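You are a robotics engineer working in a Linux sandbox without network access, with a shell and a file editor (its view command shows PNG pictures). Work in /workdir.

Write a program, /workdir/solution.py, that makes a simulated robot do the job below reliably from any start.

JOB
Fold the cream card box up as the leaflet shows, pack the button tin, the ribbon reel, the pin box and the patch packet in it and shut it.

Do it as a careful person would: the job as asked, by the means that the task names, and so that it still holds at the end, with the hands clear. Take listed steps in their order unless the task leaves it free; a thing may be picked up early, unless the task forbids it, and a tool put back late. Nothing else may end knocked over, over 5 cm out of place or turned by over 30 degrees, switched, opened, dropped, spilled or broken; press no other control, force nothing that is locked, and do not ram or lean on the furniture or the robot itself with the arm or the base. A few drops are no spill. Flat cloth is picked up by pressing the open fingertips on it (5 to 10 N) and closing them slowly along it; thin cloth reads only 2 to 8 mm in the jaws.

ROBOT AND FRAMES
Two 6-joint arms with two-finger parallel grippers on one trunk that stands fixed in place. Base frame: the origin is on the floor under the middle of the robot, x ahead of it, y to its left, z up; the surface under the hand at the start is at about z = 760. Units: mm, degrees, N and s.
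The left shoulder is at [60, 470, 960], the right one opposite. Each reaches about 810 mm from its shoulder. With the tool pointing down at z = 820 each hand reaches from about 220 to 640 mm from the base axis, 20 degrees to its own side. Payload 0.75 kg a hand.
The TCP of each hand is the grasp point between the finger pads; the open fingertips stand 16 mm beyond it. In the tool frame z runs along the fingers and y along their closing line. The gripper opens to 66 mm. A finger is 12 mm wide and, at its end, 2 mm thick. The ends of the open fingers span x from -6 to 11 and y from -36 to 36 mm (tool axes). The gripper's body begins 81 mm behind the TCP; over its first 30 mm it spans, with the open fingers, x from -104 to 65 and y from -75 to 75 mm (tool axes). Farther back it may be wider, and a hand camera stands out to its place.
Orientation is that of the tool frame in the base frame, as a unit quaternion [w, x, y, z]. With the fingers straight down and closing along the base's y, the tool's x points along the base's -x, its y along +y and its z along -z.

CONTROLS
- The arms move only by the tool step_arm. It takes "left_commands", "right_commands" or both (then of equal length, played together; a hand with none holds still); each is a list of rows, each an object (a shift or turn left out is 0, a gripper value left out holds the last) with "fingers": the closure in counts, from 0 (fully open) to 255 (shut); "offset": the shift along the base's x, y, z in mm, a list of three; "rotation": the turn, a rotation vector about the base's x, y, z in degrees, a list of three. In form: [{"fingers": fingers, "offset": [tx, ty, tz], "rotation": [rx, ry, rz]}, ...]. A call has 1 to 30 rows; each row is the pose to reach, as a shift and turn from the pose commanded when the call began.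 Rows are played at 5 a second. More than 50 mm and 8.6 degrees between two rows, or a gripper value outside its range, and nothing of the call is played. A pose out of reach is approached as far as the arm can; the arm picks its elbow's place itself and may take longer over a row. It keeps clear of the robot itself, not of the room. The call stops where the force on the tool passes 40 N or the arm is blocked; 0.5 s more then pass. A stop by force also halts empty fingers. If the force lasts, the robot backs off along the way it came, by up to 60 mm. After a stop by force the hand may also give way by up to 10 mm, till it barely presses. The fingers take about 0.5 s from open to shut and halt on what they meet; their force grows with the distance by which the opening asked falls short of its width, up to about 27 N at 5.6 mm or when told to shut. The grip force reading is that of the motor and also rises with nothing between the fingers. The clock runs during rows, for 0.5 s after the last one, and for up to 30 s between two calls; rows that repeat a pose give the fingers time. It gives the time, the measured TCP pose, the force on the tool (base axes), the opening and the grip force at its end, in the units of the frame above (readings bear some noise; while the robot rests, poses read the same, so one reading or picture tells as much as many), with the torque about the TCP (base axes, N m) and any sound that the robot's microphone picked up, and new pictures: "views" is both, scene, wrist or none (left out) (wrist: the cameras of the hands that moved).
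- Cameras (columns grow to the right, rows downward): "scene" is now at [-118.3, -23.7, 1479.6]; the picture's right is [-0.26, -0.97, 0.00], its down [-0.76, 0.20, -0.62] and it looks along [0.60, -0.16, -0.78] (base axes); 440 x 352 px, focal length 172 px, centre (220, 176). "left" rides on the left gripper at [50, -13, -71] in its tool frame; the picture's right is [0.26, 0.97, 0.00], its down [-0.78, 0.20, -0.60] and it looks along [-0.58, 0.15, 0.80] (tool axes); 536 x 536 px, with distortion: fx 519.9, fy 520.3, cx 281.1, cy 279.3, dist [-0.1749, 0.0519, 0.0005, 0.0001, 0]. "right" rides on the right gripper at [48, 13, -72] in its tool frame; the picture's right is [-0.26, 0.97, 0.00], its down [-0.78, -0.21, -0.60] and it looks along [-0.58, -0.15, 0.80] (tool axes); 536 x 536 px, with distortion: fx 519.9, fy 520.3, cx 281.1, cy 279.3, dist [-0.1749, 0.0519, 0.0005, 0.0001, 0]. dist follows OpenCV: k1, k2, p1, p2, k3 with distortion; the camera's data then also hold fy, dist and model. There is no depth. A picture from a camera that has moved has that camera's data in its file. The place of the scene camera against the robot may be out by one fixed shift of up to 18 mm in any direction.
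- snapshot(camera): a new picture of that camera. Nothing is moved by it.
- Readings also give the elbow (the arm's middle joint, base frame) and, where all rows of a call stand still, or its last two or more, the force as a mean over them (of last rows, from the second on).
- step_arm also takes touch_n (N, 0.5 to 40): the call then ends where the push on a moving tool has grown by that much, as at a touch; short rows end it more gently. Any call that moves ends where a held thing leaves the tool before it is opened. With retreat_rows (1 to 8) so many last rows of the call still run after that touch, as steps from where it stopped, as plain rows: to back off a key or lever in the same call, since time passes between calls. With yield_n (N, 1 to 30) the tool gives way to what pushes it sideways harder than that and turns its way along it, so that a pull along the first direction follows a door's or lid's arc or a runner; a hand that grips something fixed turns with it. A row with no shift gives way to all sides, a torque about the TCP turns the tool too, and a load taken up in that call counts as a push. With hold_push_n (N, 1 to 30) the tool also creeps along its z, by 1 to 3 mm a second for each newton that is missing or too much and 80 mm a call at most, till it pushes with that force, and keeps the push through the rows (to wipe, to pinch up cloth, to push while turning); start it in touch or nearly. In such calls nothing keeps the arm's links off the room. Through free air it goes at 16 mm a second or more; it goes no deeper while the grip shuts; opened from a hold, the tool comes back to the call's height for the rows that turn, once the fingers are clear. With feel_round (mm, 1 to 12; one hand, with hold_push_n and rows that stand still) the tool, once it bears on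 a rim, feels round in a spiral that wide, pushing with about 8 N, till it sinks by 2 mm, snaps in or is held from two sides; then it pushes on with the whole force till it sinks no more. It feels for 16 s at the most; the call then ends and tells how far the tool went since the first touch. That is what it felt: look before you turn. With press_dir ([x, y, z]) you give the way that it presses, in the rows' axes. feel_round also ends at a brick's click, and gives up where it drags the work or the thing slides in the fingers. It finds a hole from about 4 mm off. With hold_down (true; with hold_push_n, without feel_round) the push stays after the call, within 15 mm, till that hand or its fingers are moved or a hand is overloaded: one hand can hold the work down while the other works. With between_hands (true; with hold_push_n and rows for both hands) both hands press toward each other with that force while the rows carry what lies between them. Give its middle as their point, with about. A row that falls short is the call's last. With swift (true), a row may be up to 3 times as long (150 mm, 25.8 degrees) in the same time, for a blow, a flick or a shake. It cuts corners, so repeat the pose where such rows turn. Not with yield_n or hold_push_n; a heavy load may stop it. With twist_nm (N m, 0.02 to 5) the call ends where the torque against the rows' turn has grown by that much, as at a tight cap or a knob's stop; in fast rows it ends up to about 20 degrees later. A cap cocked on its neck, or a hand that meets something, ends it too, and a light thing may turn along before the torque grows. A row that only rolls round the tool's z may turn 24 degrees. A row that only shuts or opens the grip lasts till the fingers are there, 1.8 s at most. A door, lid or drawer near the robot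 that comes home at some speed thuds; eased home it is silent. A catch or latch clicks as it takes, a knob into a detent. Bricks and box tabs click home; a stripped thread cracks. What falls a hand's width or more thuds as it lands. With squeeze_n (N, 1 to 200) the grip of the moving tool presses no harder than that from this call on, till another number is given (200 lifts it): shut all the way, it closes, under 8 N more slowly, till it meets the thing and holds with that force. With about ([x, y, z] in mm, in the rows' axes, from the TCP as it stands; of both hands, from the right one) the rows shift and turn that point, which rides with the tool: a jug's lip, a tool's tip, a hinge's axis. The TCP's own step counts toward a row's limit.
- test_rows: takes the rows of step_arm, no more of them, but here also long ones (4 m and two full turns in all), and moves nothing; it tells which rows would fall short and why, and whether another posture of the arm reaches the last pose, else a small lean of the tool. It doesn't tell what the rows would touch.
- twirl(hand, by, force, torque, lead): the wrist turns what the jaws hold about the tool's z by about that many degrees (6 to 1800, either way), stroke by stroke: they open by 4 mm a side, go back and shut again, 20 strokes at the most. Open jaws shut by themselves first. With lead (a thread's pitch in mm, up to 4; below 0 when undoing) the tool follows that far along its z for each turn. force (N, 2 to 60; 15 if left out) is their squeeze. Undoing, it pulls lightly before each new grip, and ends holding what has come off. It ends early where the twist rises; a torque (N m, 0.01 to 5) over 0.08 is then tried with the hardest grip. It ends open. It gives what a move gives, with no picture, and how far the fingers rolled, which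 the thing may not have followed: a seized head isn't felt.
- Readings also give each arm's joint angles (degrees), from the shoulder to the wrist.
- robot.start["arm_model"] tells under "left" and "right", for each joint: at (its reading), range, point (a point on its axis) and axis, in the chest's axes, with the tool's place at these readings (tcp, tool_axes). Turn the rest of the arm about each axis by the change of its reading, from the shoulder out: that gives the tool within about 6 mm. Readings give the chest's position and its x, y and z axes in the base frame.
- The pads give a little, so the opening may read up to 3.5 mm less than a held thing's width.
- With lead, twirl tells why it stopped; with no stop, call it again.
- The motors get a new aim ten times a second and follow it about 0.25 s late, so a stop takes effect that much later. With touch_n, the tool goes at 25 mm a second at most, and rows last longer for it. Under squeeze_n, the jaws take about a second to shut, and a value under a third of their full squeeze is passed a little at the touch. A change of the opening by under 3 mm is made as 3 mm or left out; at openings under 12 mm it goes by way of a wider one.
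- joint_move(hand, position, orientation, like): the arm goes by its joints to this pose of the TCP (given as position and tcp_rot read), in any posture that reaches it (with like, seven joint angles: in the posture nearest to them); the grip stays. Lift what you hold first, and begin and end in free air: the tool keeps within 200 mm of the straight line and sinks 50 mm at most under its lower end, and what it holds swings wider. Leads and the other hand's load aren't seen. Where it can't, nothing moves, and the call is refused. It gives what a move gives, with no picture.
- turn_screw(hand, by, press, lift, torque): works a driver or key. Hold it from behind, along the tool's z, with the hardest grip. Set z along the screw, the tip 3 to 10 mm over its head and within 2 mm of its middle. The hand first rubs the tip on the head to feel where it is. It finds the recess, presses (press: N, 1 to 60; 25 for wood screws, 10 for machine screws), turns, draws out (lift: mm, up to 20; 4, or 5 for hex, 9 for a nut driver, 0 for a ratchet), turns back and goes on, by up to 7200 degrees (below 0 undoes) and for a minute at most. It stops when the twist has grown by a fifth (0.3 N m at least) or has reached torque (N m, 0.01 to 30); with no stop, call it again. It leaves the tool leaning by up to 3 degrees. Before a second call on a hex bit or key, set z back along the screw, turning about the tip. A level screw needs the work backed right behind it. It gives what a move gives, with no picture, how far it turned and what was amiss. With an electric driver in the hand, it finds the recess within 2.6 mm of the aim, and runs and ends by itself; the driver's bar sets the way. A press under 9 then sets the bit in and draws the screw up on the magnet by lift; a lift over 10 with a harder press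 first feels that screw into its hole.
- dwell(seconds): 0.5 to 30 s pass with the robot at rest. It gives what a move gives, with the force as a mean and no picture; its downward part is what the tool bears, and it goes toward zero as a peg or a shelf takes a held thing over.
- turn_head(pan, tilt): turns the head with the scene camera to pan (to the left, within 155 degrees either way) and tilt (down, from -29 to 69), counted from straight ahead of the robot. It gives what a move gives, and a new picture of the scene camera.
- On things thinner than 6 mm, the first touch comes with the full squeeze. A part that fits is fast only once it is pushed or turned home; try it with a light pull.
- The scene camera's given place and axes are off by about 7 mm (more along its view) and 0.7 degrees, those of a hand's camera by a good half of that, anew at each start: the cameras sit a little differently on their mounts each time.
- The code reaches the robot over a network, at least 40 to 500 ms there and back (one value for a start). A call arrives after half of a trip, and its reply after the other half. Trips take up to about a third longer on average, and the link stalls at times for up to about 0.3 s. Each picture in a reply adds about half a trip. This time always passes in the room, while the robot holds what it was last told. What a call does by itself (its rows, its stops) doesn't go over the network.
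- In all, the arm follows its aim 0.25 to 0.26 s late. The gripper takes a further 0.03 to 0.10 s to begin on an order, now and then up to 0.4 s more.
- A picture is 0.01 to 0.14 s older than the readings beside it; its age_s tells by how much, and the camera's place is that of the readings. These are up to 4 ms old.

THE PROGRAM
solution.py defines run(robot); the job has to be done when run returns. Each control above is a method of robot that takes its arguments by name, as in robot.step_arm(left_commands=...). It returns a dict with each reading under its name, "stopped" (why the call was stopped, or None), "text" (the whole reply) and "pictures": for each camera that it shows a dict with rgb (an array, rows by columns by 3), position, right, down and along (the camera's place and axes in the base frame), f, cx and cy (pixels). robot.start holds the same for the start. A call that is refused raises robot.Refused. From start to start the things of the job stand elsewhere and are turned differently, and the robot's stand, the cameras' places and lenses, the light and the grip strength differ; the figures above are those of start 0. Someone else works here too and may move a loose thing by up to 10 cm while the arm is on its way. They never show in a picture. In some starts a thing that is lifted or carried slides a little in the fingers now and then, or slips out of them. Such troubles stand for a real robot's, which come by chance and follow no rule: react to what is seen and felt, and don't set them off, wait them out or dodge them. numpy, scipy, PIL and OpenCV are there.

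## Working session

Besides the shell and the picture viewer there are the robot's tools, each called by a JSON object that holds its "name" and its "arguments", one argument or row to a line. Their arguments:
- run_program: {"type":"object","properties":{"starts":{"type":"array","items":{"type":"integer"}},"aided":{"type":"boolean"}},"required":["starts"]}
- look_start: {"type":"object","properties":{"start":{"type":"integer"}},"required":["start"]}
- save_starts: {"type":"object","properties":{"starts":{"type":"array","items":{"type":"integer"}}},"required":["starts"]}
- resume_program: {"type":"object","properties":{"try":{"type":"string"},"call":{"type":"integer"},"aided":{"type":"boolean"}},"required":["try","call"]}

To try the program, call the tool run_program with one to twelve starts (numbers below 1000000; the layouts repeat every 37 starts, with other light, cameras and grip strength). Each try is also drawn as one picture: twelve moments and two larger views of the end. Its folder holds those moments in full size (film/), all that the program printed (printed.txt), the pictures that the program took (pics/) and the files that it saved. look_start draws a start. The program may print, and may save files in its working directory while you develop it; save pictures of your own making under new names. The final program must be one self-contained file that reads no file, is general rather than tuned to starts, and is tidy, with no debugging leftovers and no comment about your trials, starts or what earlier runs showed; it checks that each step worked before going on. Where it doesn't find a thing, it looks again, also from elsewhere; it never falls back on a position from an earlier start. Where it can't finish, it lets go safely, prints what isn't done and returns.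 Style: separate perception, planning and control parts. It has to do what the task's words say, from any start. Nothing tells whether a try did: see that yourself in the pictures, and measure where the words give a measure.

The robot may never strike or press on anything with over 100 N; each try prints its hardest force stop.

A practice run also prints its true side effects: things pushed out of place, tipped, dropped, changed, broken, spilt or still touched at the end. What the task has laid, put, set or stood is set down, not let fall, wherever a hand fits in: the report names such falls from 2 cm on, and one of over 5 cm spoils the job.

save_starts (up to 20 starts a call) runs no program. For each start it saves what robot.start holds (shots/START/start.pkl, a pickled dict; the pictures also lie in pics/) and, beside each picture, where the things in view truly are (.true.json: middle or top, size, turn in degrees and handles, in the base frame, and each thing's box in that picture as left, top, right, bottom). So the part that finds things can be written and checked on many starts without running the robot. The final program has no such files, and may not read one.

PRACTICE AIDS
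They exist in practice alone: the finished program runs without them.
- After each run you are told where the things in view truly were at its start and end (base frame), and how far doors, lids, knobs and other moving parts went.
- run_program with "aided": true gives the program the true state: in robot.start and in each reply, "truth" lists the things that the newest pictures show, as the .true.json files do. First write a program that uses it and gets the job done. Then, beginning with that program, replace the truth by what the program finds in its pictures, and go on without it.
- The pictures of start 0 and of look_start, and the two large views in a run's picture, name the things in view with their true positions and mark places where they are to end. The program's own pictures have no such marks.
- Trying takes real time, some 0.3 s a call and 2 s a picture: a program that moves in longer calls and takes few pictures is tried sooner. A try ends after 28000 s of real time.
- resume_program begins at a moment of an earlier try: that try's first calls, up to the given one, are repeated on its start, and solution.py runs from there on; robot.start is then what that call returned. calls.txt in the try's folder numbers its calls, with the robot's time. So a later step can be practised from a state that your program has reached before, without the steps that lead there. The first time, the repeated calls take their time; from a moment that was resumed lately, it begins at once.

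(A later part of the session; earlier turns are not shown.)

```bash
cd /workdir && sed -n '1,338p' src/e_job.py; cat dev/shim.py
```

```text
# ======================================================================================
# The job
# ======================================================================================

class Job:
    """The steps of the job.  Each looks, plans, acts, and looks again to see that it worked."""

    def __init__(self, robot):
        self.link = Link(robot)
        self.room = Room()
        self.right, self.left = Hand(self.link, 'right', self.room), Hand(self.link, 'left', self.room)
        self.box = self.tray = self.things = None
        self.scene_fix = np.eye(4)  # what the scene camera's given pose is out by
        self.station_x = self.station = None  # where the box is worked on

    def steps(self):
        return [('find the box and the tray', self.find_work),
                ('fold the sides up', self.fold_sides),
                ('fold the ears in', self.fold_ears),
                ('crease the inner wall', self.crease_hem),
                ('crease the front wall', self.crease_front),
                ('tuck the front wall in', self.tuck_front),
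                ('crease the flap and the wings', self.crease_lid),
                ('raise the back wall and the lid', self.raise_lid),
                ('pack the things', self.pack),
                ('shut the box', self.shut)]

    # ---- looking

    def scene(self):
        view = View(self.link.picture('scene'))
        view.pose = self.scene_fix @ view.pose
        return view

    def survey(self, hand, x=0.0, y=0.0, panels=(), or_else=()):
        """Updates the box from the hand's camera, which looks at the place (x, y) of it and must see the panels.

        or_else lists other states that the box may be in.
        """
        tried, doubtful = [], [name for name in panels if self.box.doubt.get(name, 0) > 5]
        aslant = ((0, -15), (0, 25), 15) if hand is self.left else ()  # the box is far for the left arm
        for distance in (310, 380, 330, 420, 350, 400):
            options = viewpoints(hand.arm, self.room, self.box.point(x, y, 10), [distance], *aslant)
            options = [(T, q) for T, q in options if all(abs(q - old).max() > 35 for old in tried)] or options
            if not options:
                continue
            T, q = min(options, key=lambda option: np.linalg.norm(option[1] - hand.q) + 6 * sum(
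                max(0.0, slant(self.box, name, option[0] @ hand.arm.mount()) - 62) for name in doubtful))
            tried.append(q)
            hand.travel(T, None if hand.gap == 0 and hand.opening() > 15 else OPEN, hold=1)
            view = hand.look()
            fit = max((find_box(view, box) for box in (self.box, *or_else)), key=Fit.merit)
            if fit.sound():
                unseen = [name for name in doubtful if not fit.shows(name)]
                self.box = fit.result()
                self.box.doubt.update(dict.fromkeys(unseen, 12.0))
                if not unseen:
                    return
        raise Unfinished('the box is not seen as it should be')

    def calibrate(self, hand, targets, box_known):
        """Learns how the hand truly lies from pictures of the blank."""
        views = []
        for count in (10, 7):
            for T in calibration_tour(hand.arm, self.room, self.box, targets, hand.q, count):
                hand.travel(T, OPEN, hold=2)
                views.append(hand.look())
            self.box, agreeing = calibrate_arm(hand.arm, views, self.box, box_known)
            if agreeing >= 7:
                hand.arm.calibrated = True
                return
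        raise Unfinished('the %s hand\'s camera does not make out the blank' % hand.side)

    def park(self, hand):
        side = 1 if hand.side == 'left' else -1
        T = pose(rot('z', -30 * side) @ DOWN, (340, 330 * side if side > 0 else -520, 1040))
        if apart(hand.aim(), T)[0] > 5:
            hand.travel(T, OPEN)

    def alone(self, hand):
        """The hand, once the other one is out of its way."""
        self.park(self.left if hand is self.right else self.right)
        return hand

    # ---- steps

    def find_work(self):
        view = View(self.link.reply['pictures']['scene'])
        blank, tray = find_blank(view), find_tray(view)
        if blank.agreement()[0] < 0.6 or tray is None:
            self.park(self.left)
            self.link.call('turn_head', pan=-15, tilt=52)
            view = self.scene()
            blank, tray = find_blank(view), find_tray(view)
        if blank.agreement()[0] < 0.5 or tray is None:
            raise Unfinished('they are not in sight')
        self.box = blank.box()
        self.room.leaflet_x = max(self.room.leaflet_x, self.box.pose[0, 3] + 155)
        self.park(self.left)
        self.calibrate(self.right, ((0, 60), (0, -40), (0, -170)), box_known=False)
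        self.scene_fix = self.box.pose @ inv(blank.box().pose)
        view.pose = self.scene_fix @ view.pose
        self.tray, places = find_tray(view) or tray
        self.things = {name: Thing(name, (*places[name], place_of(self.tray)[2])) for name in THINGS}

        # The table reaches at least as near as what lies on it, and the box's floor has to stay on the table.
        nearest = min(self.tray_corners()[:, 0].min(), self.box.point(-147, 146, 0)[0], self.box.point(-147, -146, 0)[0])
        self.station_x = float(np.clip(nearest + 110, 388, 410))

    def tray_corners(self):
        return apply(self.tray, [(x, y, 0) for x in (-95, 95) for y in (-95, 95)])

    def shift_box(self, x, y, yaw, within=8.0, look_at=(0, 0)):
        """Brings the box to a place, by a way that keeps off the leaflet and the tray."""
        for _ in range(4):
            here = place_of(self.box.pose)
            if np.hypot(*(here[:2] - (x, y))) < within and abs(here[2] - yaw) < within / 3:
                return
            corner = (min(x, here[0]), min(y, here[1]), yaw)
            side, path = plan_shift(self.right.arm, self.box, [corner, (x, y, yaw)])
            if drag(self.right, path):
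                self.box.pose = on_table(x, y, yaw)
                self.box.expect(side, max(84.0, self.box.angles[side]), 4.0)
            self.survey(self.right, *look_at)
        raise Unfinished('the box does not go where it is drawn')

    def crease(self, name, goal, enough, look_at, depth=None, outside=0.0, strokes=7):
        """Bends a crease toward the goal, stroke by stroke, until it stays at enough."""
        self.survey(self.right, *look_at)
        for _ in range(strokes):
            if self.box.angles[name] >= enough:
                return
            if self.station is not None:
                self.shift_box(*self.station, within=16, look_at=look_at)
            start = max(0.0, self.box.angles[name])
            crease = plan_crease(self.right.arm, self.box, name)
            reached = bend(self.right, crease, start, goal, depth if depth and start < 8 else crease.depth(start),
                           outside)
            self.box.expect(name, max(start, rest_angle(reached)), 15.0)
            for far in beyond(name)[1:]:
                if 'ear' in far and reached > 125:  # the flat wall beside it may have pressed it back
                    self.box.expect(far, -18 if reached > 155 else self.box.angles[far], 12.0)
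            self.survey(self.right, *look_at, panels=[name])
        if self.box.angles[name] < enough - 8:
            raise Unfinished('the %s springs back' % name.rstrip('+-'))

    def fold_sides(self):
        self.crease('side-', 162, 76, (-50, 20))
        self.station = (self.station_x, min(-245.0, self.tray_corners()[:, 1].min() - 230), 0.0)
        self.shift_box(*self.station, look_at=(0, 60))
        self.park(self.right)
        self.calibrate(self.left, ((0, 90), (0, 170)), box_known=True)
        self.park(self.left)
        self.crease('side+', 162, 76, (50, 20))

    def fold_ears(self):
        for sx, sy in ((1, -1), (1, 1), (-1, 1), (-1, -1)):
            name, side = signed('front ear' if sy > 0 else 'back ear', sx), signed('side', sx)
            for _ in range(3):
                self.shift_box(*self.station, within=20)
                sweep_ear(self.right, plan_ear(self.right.arm, self.box, sx, sy))
                self.box.expect(name, 72, 14.0)
                self.box.expect(side, min(self.box.angles[side], 74), 6.0)
                self.survey(self.right, 40 * sx, 50 * sy, panels=[name])
                if self.box.angles[name] > 62:
                    break
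            else:
                raise Unfinished('an ear springs back')

    def crease_hem(self):
        self.crease('inner', 165, 82, (0, 110))

    def crease_front(self):
        self.room.height = 125.0
        self.crease('front', 84, 38, (0, 80), depth=5.5, outside=16, strokes=4)

    def tuck_front(self):
        self.station = (self.station_x, min(-238.0, self.tray_corners()[:, 1].min() - 105), 0.0)
        for _ in range(3):
            if self.box.angles['front'] < 30:
                self.crease_front()
            self.shift_box(*self.station, look_at=(0, 60))
            for sx in (1, -1):
                if self.box.angles[signed('side', sx)] < 80:  # a pinch stands it up again
                    drag(self.right, plan_shift(self.right.arm, self.box, [place_of(self.box.pose)], [sx])[1])
                    self.box.expect(signed('side', sx), 84, 6.0)
                    self.survey(self.right, 0, 60)
            inward, tuck = -self.box.pose[:3, 1], plan_tuck(self.box)
            lift, lay = plan_wall(self.left.arm, self.box, [T for T, _ in tuck[::3]])
            anchor = tip_pose(self.box.facing(np.eye(3)), self.box.point(30, -30, CARD))
            self.right.travel(self.right.over(anchor), OPEN)
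            self.right.stand(anchor, 20)
            raise_wall(self.left, lift, lay, inward)
            self.right.rise()
            swing_down(self.right, tuck)
            clicked = press_top(self.left, plan_press(self.left.arm, self.box, tuck[-1][0], self.left.q),
                                self.right, inward)
            self.park(self.left)
            sprung = self.box.but({'side+': 82, 'side-': 82, 'front ear+': 80, 'front ear-': 80, 'inner': 80}, 6.0)
            sprung.expect('front', 40, 15.0)
            self.box, other = (self.box.but(TUCKED), sprung)[::1 if clicked else -1]
            self.survey(self.right, 0, 40, or_else=[other])
            if self.box.angles['front'] > 78:
                return
        raise Unfinished('its tabs do not stay in their slots')

    def crease_lid(self):
        self.room.height = 88.0
        self.crease('flap', 104, 45, (0, -270), strokes=4)
        self.crease('wing+', 176, 94, (40, -230))
        self.crease('wing-', 176, 94, (-40, -230))

    def pinch_back_ears(self):
        """Takes the back ears out of the back wall's way."""
        for sx in (1, -1):
            name = signed('back ear', sx)
            for _ in range(3):
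                if self.box.angles[name] < 86:
                    pinch_corner(self.right, plan_corner(self.right.arm, self.box, sx))
                    self.box.expect(name, 90, 7.0)
                    self.survey(self.right, 30 * sx, -110, panels=[name])

    def raise_lid(self):
        self.station = (self.station_x, min(-215.0, self.tray_corners()[:, 1].min() - 110), -4.0)
        for _ in range(3):
            self.shift_box(*self.station)
            self.survey(self.alone(self.left), -30, 30)
            if grip_card(self.left, plan_anchor(self.left.arm, self.box, 35)[-1], 90):
                self.left.press(17)
                self.room.fence_y = self.box.pose[1, 3] - 20
                self.survey(self.right, 0, -130)
                self.pinch_back_ears()
                path = plan_raise(self.right.arm, self.box)
                if grip_card(self.right, path[0]):
                    self.right.follow(path[1:-2], 10, hold=8)
                    self.right.follow(path[-2:], 10)
                    self.box.expect('back', 22, 10.0)
                    self.box.expect('lid', 4, 5.5)
                    self.box.expect('flap', self.box.angles['flap'], 5.0)
                let_go(self.right)
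            let_go(self.left, 90)
            self.room.height, self.room.fence_y = 160.0, np.inf
            self.survey(self.alone(self.right), 0, -60, panels=['back'])
            if self.box.angles['back'] + self.box.angles['lid'] > 19:
                return
        raise Unfinished('the lid does not stay up')

    def note_things(self, view):
        """Updates the things that show in a picture, and gives their names."""
        seen = [thing for thing in (find_thing(view, name) for name in THINGS) if thing]
        self.things.update({thing.name: thing for thing in seen})
        return [thing.name for thing in seen]

    def likely_places(self, name):
        """Where to look for a thing: its last place, where the scene camera sees its colour, and round about."""
        last = self.things[name].place[:2]
        yield from (last, last)
        self.park(self.alone(self.right))
        yield from colour_peaks(self.scene(), name, (430, -80), 400)
        yield from [self.box.point(0, y, 0)[:2] for y in (0, 140, -140)] + [self.tray[:2, 3]]
        yield from [last + 110 * heading(angle) for angle in range(0, 360, 60)]

    def locate(self, name):
        tried = []
        for place in self.likely_places(name):
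            hand = self.left if place[1] > 60 else self.right
            options = viewpoints(hand.arm, self.room, np.r_[place, SHELF], (280, 340), pitches=(20, 35))
            options = [(T, q) for T, q in options if all(abs(q - old).max() > 50 for old in tried)] or options
            if options:
                T, q = min(options, key=lambda option: np.linalg.norm(option[1] - hand.q))
                tried = [q]
                self.alone(hand).travel(T, OPEN, hold=1)
                if name in self.note_things(hand.look()):
                    return
        raise Unfinished('the %s is nowhere to be seen' % name)

    def packed(self, name):
        x, y, _ = apply(inv(self.box.pose), self.things[name].outline()).T
        return abs(x).max() < 82 and y.min() > -84 and y.max() < 68

    def obstacles(self, name):
        """Points that the fingers must keep off while they handle a thing."""
        edge = np.linspace(-92, 92, 30)
        rim = [point for t in edge for s in (-92, 92) for point in ((t, s, 12), (s, t, 12))]
        others = [thing.outline() for other, thing in self.things.items() if other != name]
        return np.vstack([self.box.rim(), apply(self.tray, rim)] + others)

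    def plan_move(self, name):
        """The hand, hold and place for a thing: into the box, or else to where the right hand reaches it."""
        thing, obstacles = self.things[name], self.obstacles(name)
        others = [other for other in self.things.values() if other is not thing]
        plan = plan_packing(self.right.arm, self.box, thing, others, obstacles)
        if plan:
            return (self.right, *plan)
        for hand in (self.left, self.right):
            plan = plan_relay(hand.arm, self.right.arm, thing, obstacles, self.station_x - 70)
            if plan:
                return (hand, *plan)
        raise Unfinished('no hand gets hold of the %s' % name)

    def move_thing(self, name):
        hand, hold, laid = self.plan_move(name)
        planned = self.things[name]
        over = above(hold.on(planned), hold.LIFT)
        self.alone(hand).travel(next(T for T in (over @ shift(30, 0, 0), over) if hand.arm.ease(T) > 0), OPEN, hold=2)
        if name not in self.note_things(hand.look()):
            return
        thing = self.things[name]
        thing.place[2] = planned.place[2] + (0 if thing.round else wrap(thing.place[2] - planned.place[2], 180))
        if thing.size == planned.size and max(apart(thing.pose(), planned.pose())) < 14 and take(hand, hold, thing):
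            self.things[name] = laid
            if not put(hand, hold, laid):
                self.things[name] = thing
                put(hand, hold, thing)
                hand.follow([], gap=hold.narrow, hold=3)
        hand.follow([hand.over(hand.aim())], 18) if hand.arm.ease(hand.over(hand.aim())) > 0 else None

    def pack(self):
        for _ in range(16):
            loose = [name for name in THINGS if not self.packed(name)]
            if not loose:
                self.survey(self.alone(self.right))
                for name in set(THINGS) - set(self.note_things(self.right.look())):
                    self.locate(name)
                if all(self.packed(name) for name in THINGS):
                    return
                continue
            name = min(loose, key=lambda other: np.hypot(*(self.things[other].place[:2] - SHOULDER['right'][:2])))
            self.locate(name)
            if not self.packed(name):
                self.move_thing(name)
                if self.packed(name):
                    self.locate(name)
                    self.survey(self.alone(self.right))
        raise Unfinished('they do not all stay in the box')



# ---------------------------------------------------------------- dev shim
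import pickle, os, traceback, copy
np.set_printoptions(precision=1,suppress=True,linewidth=200)
LOG=open('log.txt','w'); NS=[0]; ANG={}; JOB=[None]; TRUE={}; OPT={}
def log(*a): print(*a,file=LOG,flush=True)
SHORT={'left side':'side+','right side':'side-','left front ear':'front ear+','right front ear':'front ear-','left back ear':'back ear+','right back ear':'back ear-','front wall':'front','wall top':'top','inner wall':'inner','back wall':'back','lid':'lid','left lid wing':'wing+','right lid wing':'wing-','lid flap':'flap'}
ABBR=lambda k:k.replace('front ear','fe').replace('back ear','be').replace('side','s').replace('wing','w')
def absorb(r):
    for t in r.get('truth',[]):
        n=SHORT.get(t['name'].replace('cream card box ',''))
        if n: ANG[n]=t['now']
        if t['name']=='cream card box': TRUE['box']=on_table(*t['centre'][:2],t['yaw']-180); TRUE['tilt']=t['tilt']; TRUE['z']=t['centre'][2]
        if t['name'] in THINGS: TRUE[t['name']]=t
def vec(v,f='%.1f'): return '['+' '.join(f%x for x in v)+']'
def angs(keys=None): return ' '.join('%s=%.0f'%(ABBR(k),v) for k,v in ANG.items() if abs(v)>.5 and (keys is None or k in keys))
_call=Link.call
def call(self,control,**a):
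    r=_call(self,control,**a); absorb(r)
    if r.get('stopped') and 'held thing' not in r['stopped']: log('  STOP',r['stopped'][11:30],re.sub('.*limit','',r['stopped'])[:170])
    for l in re.findall('heard.*',r['text']): log('  SOUND',l[:60])
    for l in re.findall('.*out of reach.*',r['text'])[:1]: log('  SHORT',l[:6],l[55:170])
    return r
Link.call=call
def now(): return JOB[0].link.reply['time_s']
_look=Hand.look; LAST={}
def look(self):
    v=_look(self); NS[0]+=1; j=JOB[0]; LAST['view']=v
    cv2.imwrite('v%03d.png'%NS[0],v.rgb[:,:,::-1]); w=copy.copy(v); w.rgb=w.shade=None; w.free=np.packbits(v.free)
    pickle.dump(dict(view=vars(w),side=self.side,prior=(j.box.pose,dict(j.box.angles),dict(j.box.doubt)),true=(TRUE.get('box'),dict(ANG)),things={k:TRUE.get(k) for k in THINGS},gap=self.opening(),offsets=self.arm.offsets),open('v%03d.pkl'%NS[0],'wb'))
    return v
Hand.look=look
_result=Fit.result
def result(self): LAST['fit']=self; return _result(self)
Fit.result=result
_survey=Job.survey
def survey(self,hand,*a,**k):
    n=NS[0]
    try: _survey(self,hand,*a,**k)
    finally:
        b=self.box; f=LAST.get('fit'); e=place_of(b.pose)-place_of(TRUE['box']) if 'box' in TRUE else place_of(b.pose)
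        log(' t%.0f %s v%d%s'%(now(),hand.side[0],NS[0],'(x%d)'%(NS[0]-n) if NS[0]-n>1 else ''),vec(place_of(b.pose),'%.0f'),vec(e,'%.0f'),f and '%.2f/%.0f'%f.agreement(),' '.join('%s=%.0f(%+.0f %.1f)'%(ABBR(k),ANG.get(k,0),b.angles[k]-ANG.get(k,0),f.agreement(k)[0] if f else 0) for k in HINGES if (abs(b.angles[k]-ANG.get(k,0))>4.5 and b.doubt.get(k,1)>0) or k in k_panels(a,k0)) if (k0:=k) is not None else '')
def k_panels(a,k): return k.get('panels',a[2] if len(a)>2 else ())
Job.survey=survey
_cal=Job.calibrate
def calibrate(self,hand,*a,**k):
    _cal(self,hand,*a,**k); log(' t%.0f cal'%now(),hand.side,vec(hand.arm.offsets[:12]),vec(place_of(self.box.pose)-place_of(TRUE.get('box',np.eye(4)))))
Job.calibrate=calibrate
_bend=bend
def bend(hand,c,start,goal,depth,*a):
    r=_bend(hand,c,start,goal,depth,*a); log('  bend %.0f->%.0f d%.0f lean %d'%(start,r,depth,c.lean)); return r
_note_things=Job.note_things
def note_things(self,view):
    r=_note_things(self,view)
    log(' t%.0f things v%d'%(now(),NS[0]),' '.join('%s%s%s'%(n.split()[-1],vec(self.things[n].place,'%.0f'),vec(self.things[n].place[:2]-TRUE[n]['centre'][:2],'%.0f') if n in TRUE else '') for n in r)); return r
Job.note_things=note_things
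_take,_put=take,put
def take(hand,hold,thing):
    r=_take(hand,hold,thing); log('  take',thing.name,hand.side[0],hold.yaw,'c%.0f'%hold.cost,r,'g%.1f/%.0f'%(hand.opening(),hand.reading('grasp_force'))); return r
def put(hand,hold,thing):
    r=_put(hand,hold,thing); log('  put',vec(thing.place,'%.0f'),r,'g%.1f'%hand.opening()); return r
def note(hand,tag,keys=None,cams=()):
    for c in cams:
        im=hand.link.picture(c)['rgb']; NS[0]+=1; cv2.imwrite('d%03d_%s_%s.jpg'%(NS[0],tag,c),(255*(im[:,:,::-1]/255.)**.6).astype(np.uint8))
    B=JOB[0].box.pose; C=inv(B)@hand.now(); g=hand.opening()
    log('  ',tag,hand.side[0],vec(apply(C,TIP-[0,g/2,0]),'%.0f'),vec(apply(C,TIP+[0,g/2,0]),'%.0f'),'F',vec(hand.force(),'%.0f'),'g%.1f/%.0f'%(g,hand.reading('grasp_force')),vec(place_of(inv(B)@TRUE['box']),'%.0f') if 'box' in TRUE else '',angs(keys or OPT.get('keys')))
_follow=Hand.follow
def follow(self,path,*a,**k):
    r=_follow(self,path,*a,**k)
    if OPT.get('trace') and (self.push.any() or OPT['trace']>1): note(self,'p%.0f'%self.push[2])
    return r
Hand.follow=follow
_servo=Hand.servo
def servo(self,*a,**k):
    t=OPT.pop('trace',0); r=_servo(self,*a,**k); OPT['trace']=t
    if t: note(self,'s%.0f'%np.linalg.norm(self.error()),cams=OPT.get('cams',()))
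    return r
Hand.servo=servo
def plain(o):
    if type(o).__name__ in ('Hand','Arm','Box','Room','Thing'): return (type(o).__name__,{k:plain(v) for k,v in vars(o).items() if k!='link'},'obj')
    if isinstance(o,dict): return {k:plain(v) for k,v in o.items()}
    return o
def unplain(o,link):
    if isinstance(o,tuple) and len(o)==3 and isinstance(o[2],str) and o[2]=='obj':
        x=object.__new__(globals()[o[0]])
        if o[0]=='Hand': x.__init__(link,o[1]['side'],None)
        if o[0]=='Room': x.__init__()
        vars(x).update({k:unplain(v,link) for k,v in o[1].items()}); return x
    if isinstance(o,dict): return {k:unplain(v,link) for k,v in o.items()}
    return o
def checkpoint(tag):
    j=JOB[0]; t=j.link.call('dwell',seconds=.5)['time_s']
    pickle.dump(dict(tag=tag,t=t,n=NS[0],ANG=ANG,TRUE=TRUE,job={k:plain(v) for k,v in vars(j).items() if k!='link'}),open('ck_%s.pkl'%tag,'wb')); log('CK',tag,t,angs())
def run(robot):
    job=JOB[0]=Job(robot); absorb(robot.start); steps=[s for _,s in job.steps()]; names=[s.__name__ for s in steps]; first=0
    if robot.start['time_s']>0:
        import glob
        for f in sorted(glob.glob('/workdir/runs/*/ck_*.pkl'),reverse=True):
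            d=pickle.load(open(f,'rb'))
            if isinstance(d,dict) and abs(d['t']-robot.start['time_s'])<.051 and np.linalg.norm(forward('right',d['job']['right'][1]['q'])[:3,3]-robot.start['right_position'])<25: break
        else: raise SystemExit('no checkpoint')
        vars(job).update({k:unplain(v,job.link) for k,v in d['job'].items()}); ANG.update(d['ANG']); TRUE.update(d['TRUE']); NS[0]=d['n']; job.left.room=job.right.room=job.room; job.link.hands=[job.left,job.right]; log('RESUME',f)
        job.things={n:t if isinstance(t,Thing) else Thing(n,(*t,place_of(job.tray)[2])) for n,t in job.things.items()}
        if job.box.angles['front']>80 and job.box.doubt.get('front',0)>0: job.box=job.box.but(TUCKED)
        first=names.index(d['tag'])+1 if d['tag'] in names else len(names); OPT['from']=d['tag']
    try:
        if 'setup' in globals(): setup(job)
        for s in steps[first:]:
            if OPT.get('before')==s.__name__: break
            s(); checkpoint(s.__name__)
        if 'extra' in globals(): extra(job)
    except Exception as e:
        log('FAIL',repr(e),[(f.name,f.lineno) for f in traceback.extract_tb(e.__traceback__)][1:]); print('FAIL',e)
    if 'extra' not in globals(): job.finish()
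    log('END',now(),angs())
```

```bash
cd /workdir && sed -n '1,/^def behind/p' src/c_planning.py; cat runs/083_start9/log.txt | cut -c1-190
```

```text
# ======================================================================================
# Planning
# ======================================================================================

HULL = np.array([(x, y, -81) for x in (-104, 65) for y in (-75, 75)]
                + [(x, y, 17) for x in (-6, 11) for y in (-36, 36)] + [(0, 0, -200)], float)


class Room:
    """Where a hand may go freely: over the things on the table and short of the leaflet."""

    def __init__(self):
        self.leaflet_x = 550.0
        self.height = 88.0  # over the table
        self.fence_y = np.inf  # beyond it, the left hand is at work

    def overreach(self, T):
        """How far a hand at T stands out toward the leaflet."""
        x, _, z = (apply(T, HULL) - (0, 0, TABLE)).T
        return max(0.0, np.minimum(x - self.leaflet_x - 0.25 * z, 3 * (320 - z)).max())

    def allows(self, T):
        _, y, z = apply(T, HULL).T
        return z.min() > TABLE + self.height and y.max() < self.fence_y and not self.overreach(T) and T[0, 3] > 240


def viewpoint(arm, R, target, distance):
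    """The tool pose of orientation R whose camera looks at a point from that far."""
    camera = R @ arm.mount()[:3, :3]
    return pose(camera, target - camera[:, 2] * distance) @ inv(arm.mount())


def viewpoints(arm, room, target, distances, pitches=(0, 20), rolls=(0,), turn=30):
    """All the tool poses, with their joint angles, from which a hand can well look at a point."""
    found = []
    for yaw, pitch, roll, distance in itertools.product(range(-180, 180, turn), pitches, rolls, distances):
        T = viewpoint(arm, rot('z', yaw) @ rot('y', pitch) @ rot('x', roll) @ DOWN, target, distance)
        if room.allows(T) and arm.ease(T) > 8 and abs(arm.joints(T)[3]) < 85:
            found.append((T, arm.joints(T)))
    return found


def slant(box, name, camera):
    """How far a camera is from looking along a panel.  From far off that line, two angles look alike."""
    parent, middle, outward, _ = PANELS[name]
    x, y, z = apply(inv(box.pose @ panel_frames(box.angles)[parent]), camera[:3, 3]) - (*middle, 0)
    out = np.dot((x, y), outward)
    return abs(bearing((out, z)) - min(box.angles[name], 40)) * min(1.0, np.hypot(out, z) / 150)


def calibration_tour(arm, room, box, targets, q, count):
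    """Viewpoints in postures as unlike as may be, in a short order that begins with a distant one."""
    rim = SAMPLES[(SAMPLES[:, 5] < 0) & (SAMPLES[:, 6] < 0), 1:3]
    rim = apply(box.pose, np.c_[rim, np.zeros(len(rim))])

    def telling(T):
        camera = T @ arm.mount()
        x, y, z = apply(inv(camera), rim).T
        return camera[2, 2] < -0.62 and np.sum((abs(y) < 0.5 * z) & (abs(x) < np.where(y < -0.2 * z, 0.5, 0.3) * z)) > 85

    found = [(T, joints, distance) for target in targets for distance in (270, 330, 400)
             for T, joints in viewpoints(arm, room, box.point(*target, 0), [distance], (-20, 5, 30), (-35, 0, 35))
             if abs(joints[5]) < 150 and joints[4] > 24 and telling(T)]
    if len(found) < count:
        raise Unfinished('the %s hand cannot get a view of the box' % arm.side)
    marks = np.array([np.r_[joints * (1.5, 1, 1, 1.2, 1, 0.6), distance / 6] for _, joints, distance in found])
    chosen = [int(np.argmin([abs(joints - q).sum() - 2 * distance for _, joints, distance in found]))]
    while len(chosen) < count:
        chosen.append(int(np.linalg.norm(marks[:, None] - marks[chosen], axis=2).min(1).argmax()))
    order = [chosen.pop(0)]
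    while chosen:
        order.append(chosen.pop(int(abs(marks[chosen, :6] - marks[order[-1], :6]).max(1).argmin())))
    return [found[k][0] for k in order]


def easiest(arm, options, path_of, cost=lambda option: 0.0):
    """Of several ways to do a thing, the one that the arm does with most ease."""
    rated = [(arm.ease(*path_of(option)), option) for option in options]
    rated = [(min(ease, 14) - cost(option), option) for ease, option in rated if ease > 0]
    if not rated:
        raise Unfinished('the %s hand does not reach' % arm.side)
    return max(rated, key=lambda pair: pair[0])[1]


class Crease:
    """A crease that lies on the table, seen in section: u runs outward from it, z up.

    It is bent in strokes: one fingertip stands on the card at a depth inside the crease and holds it down,
    while the hand tilts about that fingertip and closes, so that the other finger carries the panel over.
    """
    RELIEF = 0.12  # how the inner faces of the fingers draw back from their tips

    def __init__(self, box, name, flip=False, lean=0.0, along=0.0):
        _, middle, outward, outline = PANELS[name]
        self.out = box.pose[:3, :3] @ (*outward, 0)
        self.axis = np.cross(self.out, (0, 0, 1))
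        self.origin = box.point(*middle, 0) + along * self.axis
        self.upright = box.facing(rot('z', (90 if outward[0] else 0) + (180 if flip else 0)))
        self.sign = np.sign(self.upright[:, 1] @ self.out)
        self.name, self.lean = name, lean
        self.most_tilt = 50.0 if name in ('front', 'inner') else 45.0
        self.links = [(max((np.array(outline) - middle) @ outward), 0.0)]  # lengths, and bends before them
        if name == 'inner':
            self.links = [(49.1, 0.0)]
        elif name == 'front':
            self.links = [(51.1, 0.0), (6.7, box.angles['top']), (3.0, box.angles['inner'])]

    def at(self, tilt, gap, depth, lift=0.0):
        """The tool pose with the inner fingertip on the card."""
        R = rot(self.axis, tilt) @ rot(self.out, self.lean * np.clip(tilt / 22, 0, 1)) @ self.upright
        corner = -4.9 * np.sign((rot(self.out, self.lean) @ self.upright)[2, 0]) if self.lean else 0.0
        return tip_pose(R, self.origin - depth * self.out + (0, 0, CARD + lift), -self.sign * gap / 2, corner)

    def extent(self):
        """Poses that span what strokes ask of the arm."""
        return [self.at(tilt, OPEN - 1.2 * tilt, 8 + 0.7 * tilt) for tilt in np.linspace(0, self.most_tilt, 6)]

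    def face(self, angle, side=1):
        """Points (u, z) along the outer face of the bent panel, or with side -1 its inner face."""
        start, points = np.array([0, CARD / 2]), []
        for length, bend in self.links:
            angle += bend
            points.append(start + np.outer(np.linspace(0, length, 100), heading(angle))
                          + side * CARD / 2 * heading(angle - 90))
            start = start + length * heading(angle)
        return np.vstack(points)

    def from_tip(self, angle, depth, tilt, side=1):
        """That face along the closing line and up the fingers, counted from the inner fingertip."""
        points = self.face(angle, side) - (-depth, CARD - 1)
        return points @ heading(tilt), points @ heading(tilt + 90)

    def gap(self, angle, depth, tilt):
        """The opening at which the outer finger touches the panel."""
        across, up = self.from_tip(angle, depth, tilt)
        return max((across - self.RELIEF * up)[up > (-3.5 if angle < 90 else 0)], default=0.0)

    def depth(self, angle):
        """How far inside the crease the inner fingertip can stand while the outer one clears the panel."""
        margin = 7.0 if angle < 15 else 5.0 if angle < 45 else 6.5
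        return float(min(OPEN - margin - self.face(angle)[:, 0].max(), sum(length for length, _ in self.links) + 4))

    def stroke(self, start, goal, depth):
        """Rows of (angle, tilt, gap).  First the panel's edge rides on the outer finger, later its tip pushes."""
        across, up = self.from_tip(start, depth, 0)
        edge = int(np.argmax(across)) if start < 60 else -1
        rows = []
        for angle in np.r_[np.arange(start + 5, goal - 2, 5.0), goal]:
            points = self.face(angle) - (-depth, CARD - 1)
            ride = bearing(points[edge]) - np.degrees(np.arcsin(min(1, up[edge] / np.linalg.norm(points[edge]))))
            push = bearing(points[-35])
            tilt = ride if angle < 75 else push if angle > 130 else max(ride, min(push, angle - 55))
            tilt = min(tilt, self.most_tilt)
            inner_across, inner_up = self.from_tip(angle, depth, tilt, -1)
            room = min((inner_across + self.RELIEF * inner_up)[inner_up > 3], default=99.0)
            if (ride > self.most_tilt and angle - tilt < 52) or room < 0.5:
                break
            rows.append((angle, tilt, self.gap(angle, depth, tilt)))
        return rows


def plan_crease(arm, box, name):
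    options = [Crease(box, name, flip, lean) for lean in (0, 9, -9, 16, -16) for flip in (False, True)]
    return easiest(arm, options, Crease.extent,
                   lambda crease: 0.5 * abs(crease.lean) + 0.01 * abs(arm.joints(crease.at(0, OPEN, 8))[5]))


def plan_ear(arm, box, sx, sy):
    """Poses and gaps for an ear: one fingertip stands in the corner of the floor, the other sweeps round it.

    The standing finger also keeps the side from leaning in, which would dig the ear into the card under it.
    """
    sweep = ((42, 66), (58, 66), (76, 66), (92, 66), (106, 62), (115, 50), (119, 36), (120, 22), (120, 12), (120, 4))

    def path(flip):
        rows = []
        for angle, gap in sweep:
            R = rot('z', bearing(heading(angle) * (sx, sy))) @ rot('y', -5 if gap > 30 else -8)
            R = box.facing(R @ rot('z', 90 if flip else -90))
            rows.append((tip_pose(R, box.point(85 * sx, 53 * sy, CARD), gap / 2 if flip else -gap / 2), gap))
        return rows

    return easiest(arm, (path(False), path(True)), lambda rows: [T for T, _ in rows],
                   lambda rows: 0.02 * abs(arm.joints(rows[3][0])[5]))


def plan_shift(arm, box, places, sides=(-1, 1)):
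    """A side wall, and poses with the jaws across it: where it stands, and with the box at each of the places."""
    def path(option):
        sx, y, turn = option
        R = rot('z', turn) @ DOWN
        lean = 32 * heading(min(90.0, box.angles[signed('side', sx)]))[0]
        return ([box.pose @ tip_pose(R, (sx * (96.5 + lean), y, 33))]
                + [on_table(*place) @ tip_pose(R, (sx * 96.5, y, 35)) for place in places])

    options = [(sx, y, turn) for sx in sides if box.angles[signed('side', sx)] > 60
               for y in (0, -20, 20) for turn in (90, -90)]
    best = easiest(arm, options, path, lambda option: 0.05 * abs(option[1]) + 0.02 * abs(arm.joints(path(option)[0])[5]))
    return signed('side', best[0]), path(best)


def across(box, x, rear, front, turn=0.0, lean=0.0):
    """Pose and gap with the fingertips at two points (y, z) of the box's section at x."""
    line, middle = np.subtract(front, rear), np.add(front, rear) / 2
    R = box.facing(rot('x', bearing(line)) @ rot('y', lean) @ rot('z', turn))
    return tip_pose(R, box.point(x, *middle)), float(np.linalg.norm(line))


def section(name, y, out=0.0, **angles):
    """Where the line y of the flat blank comes to lie, as (y, z), on the outer face of its panel."""
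    return apply(panel_frames(angles)[name], (0, y, -out))[1:]


def on_hem(slope, radius):
    """A point on the inner wall's upper face while that hangs from the upright front wall at a slope."""
    return section('inner', 149.3 + radius, front=90, top=20, inner=70 + slope)


def lowest(path):
    """How near the body of the hand comes to the table."""
    return min(apply(T, HULL[:4])[:, 2].min() for T in path) - TABLE


def clearance(A, B):
    """The distance between the bodies of two hands."""
    low, high = np.array([-104, -75, -135]), np.array([65, 75, -81])
    grid = np.array(list(itertools.product(*np.linspace(low, high, 5).T)))
    beyond_box = [np.maximum(low - p, p - high) for p in (apply(inv(A) @ B, grid), apply(inv(B) @ A, grid))]
    return min((np.linalg.norm(np.maximum(d, 0), axis=1) + np.minimum(d.max(1), 0)).min() for d in beyond_box)


def plan_wall(arm, box, others):
    """For the left hand, from the front: raising the wall, and laying the inner wall over."""
    def paths(option):
        tilt, lean, turn = option
        start = box.angles['front'] - 18
        points = [section('front', 91.5 + np.interp(angle, (55, 90), (36, 46)), front=angle)
                  for angle in np.linspace(start, 90, 8)]
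        points = [(y, max(z, 11.0)) for y, z in points]
        lift = [across(box, -62, point + OPEN * heading(132), point, turn, lean)
                for point in np.array([(points[0][0] + 28, points[0][1])] + points)]
        lay = []
        for slope, radius in ((-20, 30), (-5, 30), (8, 30), (20, 30), (30, 29), (42, 25), (52, 24)):
            point, down = on_hem(slope, radius), np.interp(slope, (-15, 25), (48, tilt))
            lay.append(across(box, -62, point, (94, point[1] - (94 - point[0]) * np.tan(np.radians(down))), turn, lean))
        return lift, lay

    def poses(option):
        return [T for path in paths(option) for T, _ in path]

    def cost(option):
        near = min(clearance(A, B) for A in poses(option)[-4::3] for B in others)
        return (0.1 * (abs(option[1]) + option[0]) + 0.2 * abs(wrap(option[2], 180))
                + max(0.0, 34 - lowest(poses(option))) + 0.5 * max(0.0, 12 - near))

    return paths(easiest(arm, itertools.product((32, 39, 46), (0, 10, -10), (0, 180, 168, -168)), poses, cost))


def plan_press(arm, box, other, q):
    """For the left hand: its shut fingers come down aslant across the top of the front wall."""
    def path(option):
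        tilt, yaw, turn = option
        R = box.facing(rot('z', yaw) @ rot('x', -tilt) @ rot('z', turn))
        return [tip_pose(R, box.point(-50, 79, z)) for z in (90, 64, 56)]

    def cost(option):
        return (max(0.0, 34 - lowest(path(option))) + 0.5 * max(0.0, 30 - clearance(path(option)[-1], other))
                + 0.02 * abs(arm.joints(path(option)[0]) - q).max())

    return path(easiest(arm, itertools.product((40, 48), (30, 45), range(-180, 180, 30)), path, cost))


def plan_tuck(box):
    """For the right hand, astride the front wall: the inner fingertip swings the inner wall down to it."""
    points = [on_hem(-5, 40) + (0, 12)] + [on_hem(slope, 41) for slope in (5, 20, 35, 50, 62, 74)] + [(83, 19)]
    return [across(box, 58, (y, z), (np.interp(z, (25, 50), (94, 101)), z), 0, 12) for y, z in points]


def plan_corner(arm, box, sx):
    """Poses and gaps in which the jaws, astride a back ear and its side, pinch the ear well in."""
    spans = (((-27, -30), (27, 8)), ((-33, -8), (24, 20)), ((-32, 10), (14, 27)),
             ((-25, 23), (4, 31)), ((-16, 30), (1.5, 33)), ((-10, 32), (1.5, 33)))

    def path(turn):
        rows = []
        for span in spans:
            inner, outer = [np.array([sx * (96.5 + out), forward - 88.4, 28]) for out, forward in span]
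            R = box.facing(rot('z', bearing(outer - inner) + turn))
            rows.append((tip_pose(R, box.point(*(inner + outer) / 2)), min(OPEN, np.linalg.norm(outer - inner))))
        return rows

    return easiest(arm, (path(90), path(-90)), lambda rows: [T for T, _ in rows],
                   lambda rows: 0.02 * abs(arm.joints(rows[2][0])[5]))


def plan_anchor(arm, box, height):
    """For the left hand: its fingertips, aslant from the front, at that height on the near side."""
    def path(option):
        tilt, turn, y = option
        T = tip_pose(box.facing(rot('x', -tilt) @ rot('z', turn)), box.point(-96.8, y, height))
        return [drawn_back(T, 90), T]

    return path(easiest(arm, itertools.product((40, 46, 52), (90, -90), (36, 46)), path,
                        lambda option: 0.5 * (option[0] + option[2]) + max(0.0, 25 - lowest(path(option)))))


def plan_raise(arm, box):
    """For the right hand, holding the flap: poses that stand the back wall and the lid up, and let them back."""
    def path(option):
        turn, end = option
        poses = []
        for back in (box.angles['back'], 8, 16, 26, 40, 55, 68, 80, 55, 30):
            flap = np.interp(back, (0, 80), (box.angles['flap'], end))
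            frame = box.pose @ panel_frames({'back': back, 'flap': flap})['flap']
            poses.append(frame @ tip_pose(rot('x', 90) @ rot('z', turn) @ DOWN, (0, -345, CARD / 2)))
        return poses

    return path(easiest(arm, itertools.product((0, 180), (58, 48, 38)), path, lambda option: -0.1 * option[1]))


def finger_room(T, gap, points):
    """How far the nearest of some points is from the fingers and the body of a hand."""
    x, y, z = apply(inv(T), points).T
    up, out = TIP[2] - z, abs(y) - gap / 2
    finger = np.max([abs(x - TIP[0]) - 4.9 - 0.41 * up, -out, out - 1.3 - 0.43 * up, -up], 0)
    body = np.max([-104 - x, x - 65, abs(y) - 75, z + 81], 0)
    return min(finger.min(), body.min())


class Hold:
    """A way to hold a thing: turned by yaw about it, and leaning by pitch about the closing line."""
    LIFT = 70.0  # a thing is carried this high

    def __init__(self, thing, yaw, pitch):
        self.yaw, self.width = yaw, thing.size[0 if yaw % 180 == 90 else 1]
        self.tool = tip_pose(rot('z', yaw) @ rot('y', pitch) @ DOWN, (0, 0, 5 + 0.08 * abs(pitch)))
        self.cost = 0.3 * abs(pitch) + 0.5 * (self.width - thing.size[1])
        self.wide, self.narrow = min(OPEN, self.width + 22.0), self.width + 8.0

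    def on(self, thing):
        return thing.pose() @ self.tool

    def merit(self, arm, thing, obstacles, gap):
        """How well it suits the arm and the room round a thing; -inf if it can't be done."""
        T = self.on(thing)
        ease = arm.ease(T, above(T, self.LIFT))
        room = finger_room(T, gap, obstacles) if ease > 2 else 0.0
        return min(ease, 10) + 2 * min(room, 6) - self.cost if room > 0.5 else -np.inf


def holds(arm, thing, obstacles):
    """The holds in which an arm can take a thing, the best first."""
    options = [Hold(thing, yaw, pitch) for yaw in range(0, 360, 30 if thing.round else 90)
               for pitch in (0, 10, -10, 20, -20)]
    rated = [(hold.merit(arm, thing, obstacles, hold.wide), hold) for hold in options]
    return [hold for merit, hold in sorted(rated, key=lambda pair: -pair[0]) if merit > -np.inf]


def spacing(thing, obstacles):
    """How far a thing keeps from other things' outlines."""
    return np.linalg.norm(thing.outline()[:24, None, :2] - obstacles[:, :2], axis=2).min()


def plan_packing(arm, box, thing, others, obstacles):
    """A hold on a thing and its place in the box, corners first; None if the arm can't do it."""
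    spots = [(box.point(x, y, 0)[:2], 9 * (x == 0) + 9 * (y == -6) + 0.02 * y) for x in (-35, 0, 35) for y in (-40, -6, 28)]
    spots = [(spot, cost) for spot, cost in spots if all(np.hypot(*(spot - other.place[:2])) > 45 for other in others)]
    for hold in holds(arm, thing, obstacles):
        rated = []
        for (spot, cost), turn in itertools.product(spots, range(0, 360, 90)):
            laid = Thing(thing.name, (*spot, place_of(box.pose)[2] + turn - hold.yaw), thing.size)
            free = spacing(laid, obstacles)
            if free > 4:
                rated.append((hold.merit(arm, laid, obstacles, hold.narrow) + 0.3 * min(free, 10) - cost, laid))
        merit, laid = max(rated, key=lambda pair: pair[0], default=(-np.inf, None))
        if merit > -np.inf:
            return hold, laid
    return None


def plan_relay(giver, taker, thing, obstacles, nearest_x):
    """A hold on a thing, and a free place for it that both arms reach; None if there is none."""
    spots = np.array(list(itertools.product(np.arange(nearest_x, 500, 8), np.arange(-130, 130, 8))))
    free = np.linalg.norm(spots[:, None] - obstacles[:, :2], axis=2).min(1)
    cost = np.max([np.linalg.norm(spots - shoulder[:2], axis=1) for shoulder in SHOULDER.values()], 0) - 3 * np.minimum(free, 52)
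    takes = holds(giver, thing, obstacles)[:8]
    for spot in [spots[k] for k in np.argsort(cost) if free[k] > 38][:25]:
        for turn, hold in itertools.product((0, 180, 30, 210, -30, 150, 60, 240), takes):
            laid = Thing(thing.name, (*spot, bearing(spot - SHOULDER[taker.side][:2]) + turn), thing.size)
            if hold.merit(giver, laid, obstacles, hold.narrow) > -np.inf and holds(taker, laid, obstacles):
                return hold, laid
    return None


def behind(box, total, out=0.0):
RESUME /workdir/runs/081_start9/ck_pack.pkl
   p0 r [-29 -336 265] [-66 -281 265] F [3 -0 1] g65.9/0 [7 -8 -1] back=24 w-=94 flap=51 lid=-1 w+=96
   p0 l [-176 214 171] [-114 235 171] F [-2 4 -1] g65.9/0 [7 -8 -1] back=24 w-=94 flap=51 lid=-1 w+=96
 t1746 l v95 [414 -218 -5] [-1 8 0] 0.71/536 flap=51(+6 0.6)
   p0 l [-96 36 97] [-96 36 97] F [-2 3 0] g0.0/20 [2 -8 -0] back=24 w-=94 flap=51 lid=-1 w+=96
   s2 l [-95 37 58] [-95 37 58] F [1 -1 -0] g0.0/19 [2 -8 -0] back=24 w-=94 flap=51 lid=-1 w+=96
   p0 l [-97 37 55] [-97 37 55] F [1 -0 2] g0.0/19 [2 -8 -0] back=24 w-=94 flap=51 lid=-1 w+=96
   p-10 l [-96 38 53] [-96 38 53] F [1 -1 15] g0.0/18 [2 -8 -0] back=24 w-=94 flap=51 lid=-1 w+=96
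   p0 r [-55 -250 170] [-114 -221 170] F [3 0 -0] g65.9/0 [2 -8 -0] back=24 w-=94 flap=51 lid=-1 w+=96
 t1767 r v97 [412 -218 -5] [-3 8 0] 0.63/364 flap=51(+7 0.0)
   p0 r [15 -346 186] [15 -334 200] F [-4 2 0] g17.8/0 [4 -8 -0] back=24 w-=94 flap=51 lid=-1 w+=96
   p0 r [15 -305 36] [15 -293 50] F [0 -1 1] g17.8/0 [4 -8 -0] back=24 w-=94 flap=51 lid=-1 w+=96
   p0 r [16 -11 160] [16 3 171] F [-3 -2 0] g17.8/0 [4 -8 -0] back=24 w-=94 flap=51 lid=39 w+=96
   p0 l [-96 38 62] [-96 38 62] F [3 -4 -2] g0.0/20 [3 -6 -0] back=24 w-=94 flap=51 lid=39 w+=96
   p0 l [-96 38 62] [-96 38 62] F [3 -4 -2] g0.0/20 [3 -6 -0] back=24 w-=94 flap=51 lid=39 w+=96
   p0 l [-94 38 64] [-94 38 64] F [1 -1 -1] g0.0/19 [3 -6 -0] back=24 w-=94 flap=51 lid=39 w+=96
   p0 l [-94 98 127] [-94 98 127] F [3 -5 -1] g0.0/20 [4 -6 -0] back=90 w-=94 flap=51 lid=39 w+=96
   s2 r [17 -6 88] [17 10 95] F [-1 0 2] g17.6/0 [4 -6 -0] back=90 w-=94 flap=51 lid=67 w+=96
   p0 r [15 -111 59] [14 -47 74] F [2 1 1] g65.9/0 [4 -6 -0] back=89 w-=94 flap=51 lid=66 w+=96
   s2 r [14 -94 38] [14 -47 71] F [1 -2 2] g57.1/0 [3 -5 -0] back=90 w-=94 flap=51 lid=67 w+=96
   p0 l [-209 189 172] [-155 226 172] F [2 -5 -1] g65.8/0 [3 -4 -0] back=90 w-=94 flap=51 lid=67 w+=96
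 t1822 l v100 [413 -212 -4] [-2 10 1] 0.65/338 
   p0 l [-48 146 161] [-48 125 184] F [-1 1 1] g30.4/0 [3 -10 -1] back=90 w-=94 flap=51 lid=67 w+=96
   s1 l [-35 94 115] [-35 74 137] F [-1 2 0] g30.4/0 [3 -10 -1] back=90 w-=94 flap=51 lid=66 w+=96
   s1 l [-34 90 103] [-34 70 126] F [-3 4 0] g30.4/0 [3 -10 -1] back=90 w-=94 flap=60 lid=67 w+=96
   s2 l [-33 84 96] [-33 64 119] F [-2 5 1] g30.6/1 [3 -12 -1] back=88 w-=94 flap=69 lid=70 w+=96
   s2 l [-34 78 92] [-34 58 115] F [-1 6 0] g30.7/1 [3 -12 -1] back=88 w-=94 flap=82 lid=71 w+=96
   s1 l [-36 70 91] [-35 50 114] F [-4 8 2] g30.6/0 [-0 -13 2] back=86 w-=94 flap=88 lid=74 w+=96
   s4 l [-38 72 76] [-38 52 98] F [-2 3 2] g30.6/0 [-4 -14 4] back=86 w-=94 flap=87 lid=78 w+=95
   s3 l [-36 75 70] [-36 54 93] F [-2 4 7] g31.0/2 [-4 -14 4] back=86 w-=94 flap=84 lid=80 w+=95
   s12 l [-35 74 68] [-35 53 93] F [-4 8 18] g32.3/7 [-3 -15 4] back=86 w-=94 flap=84 lid=80 w+=95
   s21 l [-34 73 68] [-34 52 93] F [-7 10 18] g32.6/7 [-3 -16 4] back=86 w-=94 flap=84 lid=80 w+=95
   p0 r [18 -105 47] [18 -52 66] F [-9 -9 14] g56.6/0 [-2 -16 5] back=86 w-=94 flap=84 lid=79 w+=95
   p-8 r [19 -105 46] [18 -52 66] F [-8 -11 22] g56.6/0 [-2 -16 5] back=87 w-=94 flap=84 lid=79 w+=95
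   p-2 r [19 -105 47] [18 -52 66] F [-8 -9 17] g56.6/0 [-2 -16 5] back=87 w-=94 flap=84 lid=79 w+=95
   p0 r [19 -105 47] [18 -52 66] F [-7 -10 16] g56.6/0 [-2 -16 5] back=87 w-=94 flap=83 lid=79 w+=95
   p0 r [19 -105 47] [18 -51 66] F [-8 -10 16] g56.6/0 [-2 -16 5] back=87 w-=94 flap=83 lid=79 w+=95
   p0 r [19 -105 47] [18 -51 66] F [-7 -9 15] g56.6/0 [-2 -16 5] back=87 w-=94 flap=83 lid=79 w+=95
   p0 l [-43 109 78] [-43 88 101] F [3 -3 -2] g30.4/0 [-2 -12 5] back=90 w-=94 flap=54 lid=80 w+=95
   p0 l [-20 64 98] [-20 64 98] F [-3 5 2] g0.0/4 [-2 -12 5] back=90 w-=94 flap=54 lid=80 w+=95
   p0 l [-20 61 61] [-20 61 61] F [-3 6 7] g0.0/4 [-2 -12 5] back=90 w-=94 flap=27 lid=88 w+=95
   p-14 l [-20 61 56] [-20 61 56] F [1 -1 16] g0.0/5 [-2 -12 5] back=90 w-=94 lid=89 w+=95
   p-17 l [-20 61 56] [-20 61 56] F [2 -3 18] g0.0/5 [-2 -12 5] back=90 w-=94 flap=-2 lid=89 w+=95
   p-14 l [-20 61 56] [-20 61 56] F [2 -2 14] g0.0/5 [-2 -12 5] back=90 w-=94 flap=-6 lid=89 w+=95
   p-5 l [-21 63 57] [-21 63 57] F [2 -2 5] g0.0/5 [-3 -11 5] back=90 w-=94 flap=3 lid=89 w+=95
   p0 l [-24 69 95] [-24 69 95] F [12 -20 -14] g0.0/6 [-6 2 5] back=90 w-=94 flap=14 lid=74 w+=95
   p0 r [14 -87 47] [13 -36 66] F [-5 1 15] g55.0/3 [-6 2 5] back=90 w-=94 flap=14 lid=74 w+=95
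  STOP row 1 (left hand):  stopped in row 1 (left hand): the arm was blocked; the commanded pose is now the measured one
   p0 r [14 -86 47] [13 -36 67] F [-0 -1 -1] g54.1/0 [-6 2 5] back=90 w-=94 flap=14 lid=74 w+=95
   p0 r [16 -114 127] [15 -64 147] F [-0 0 -2] g54.1/0 [-6 2 5] back=90 w-=94 flap=14 lid=74 w+=95
CK shut 1887.8 top=87 s-=90 fe-=90 inner=92 front=89 be-=90 s+=90 be+=90 back=90 w-=94 flap=14 lid=74 w+=95 fe+=90
   end r [15 -115 127] [14 -65 147] F [2 0 -0] g54.1/0 [-6 2 5] back=90 w-=94 flap=14 lid=74 w+=95
END 1898.4 top=87 s-=90 fe-=90 inner=92 front=89 be-=90 s+=90 be+=90 back=90 w-=94 flap=14 lid=74 w+=95 fe+=90
```

```bash
cd /workdir && ls runs/083_start9 runs/083_start9/film | head -60; tail -22 runs/083_start9/calls.txt | cut -c1-220
```

```text
runs/083_start9:
calls.txt
ck_shut.pkl
d096_s2_scene.jpg
d098_s2_scene.jpg
d099_s2_scene.jpg
d101_s1_scene.jpg
d102_s1_scene.jpg
d103_s2_scene.jpg
d104_s2_scene.jpg
d105_s1_scene.jpg
d106_s4_scene.jpg
d107_s3_scene.jpg
d108_s12_scene.jpg
d109_s21_scene.jpg
d110_end_scene.jpg
d111_end_right.jpg
film
film.png
log.txt
pics
printed.txt
solution.py
v095.pkl
v095.png
v097.pkl
v097.png
v100.pkl
v100.png

runs/083_start9/film:
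00_1737s.png
01_1762s.png
02_1815s.png
03_1834s.png
04_1837s.png
05_1840s.png
06_1846s.png
07_1849s.png
08_1852s.png
09_1856s.png
10_1898s.png
11_1899s.png
1022 1861.8 s step_arm
1023 1863.0 s step_arm
1024 1864.0 s step_arm
1025 1865.0 s step_arm
1026 1866.1 s step_arm
1027 1867.3 s step_arm
1028 1869.7 s step_arm
1029 1871.5 s step_arm
1030 1875.2 s step_arm
1031 1876.8 s step_arm
1032 1877.8 s step_arm
1033 1878.6 s step_arm
1034 1879.8 s step_arm
1035 1881.6 s step_arm
1036 1882.4 s step_arm
1037 1883.6 s step_arm
1038 1885.8 s step_arm
1039 1886.7 s joint_move
1040 1887.8 s dwell
1041 1898.4 s dwell
1042 1898.5 s snapshot
1043 1898.7 s snapshot
```

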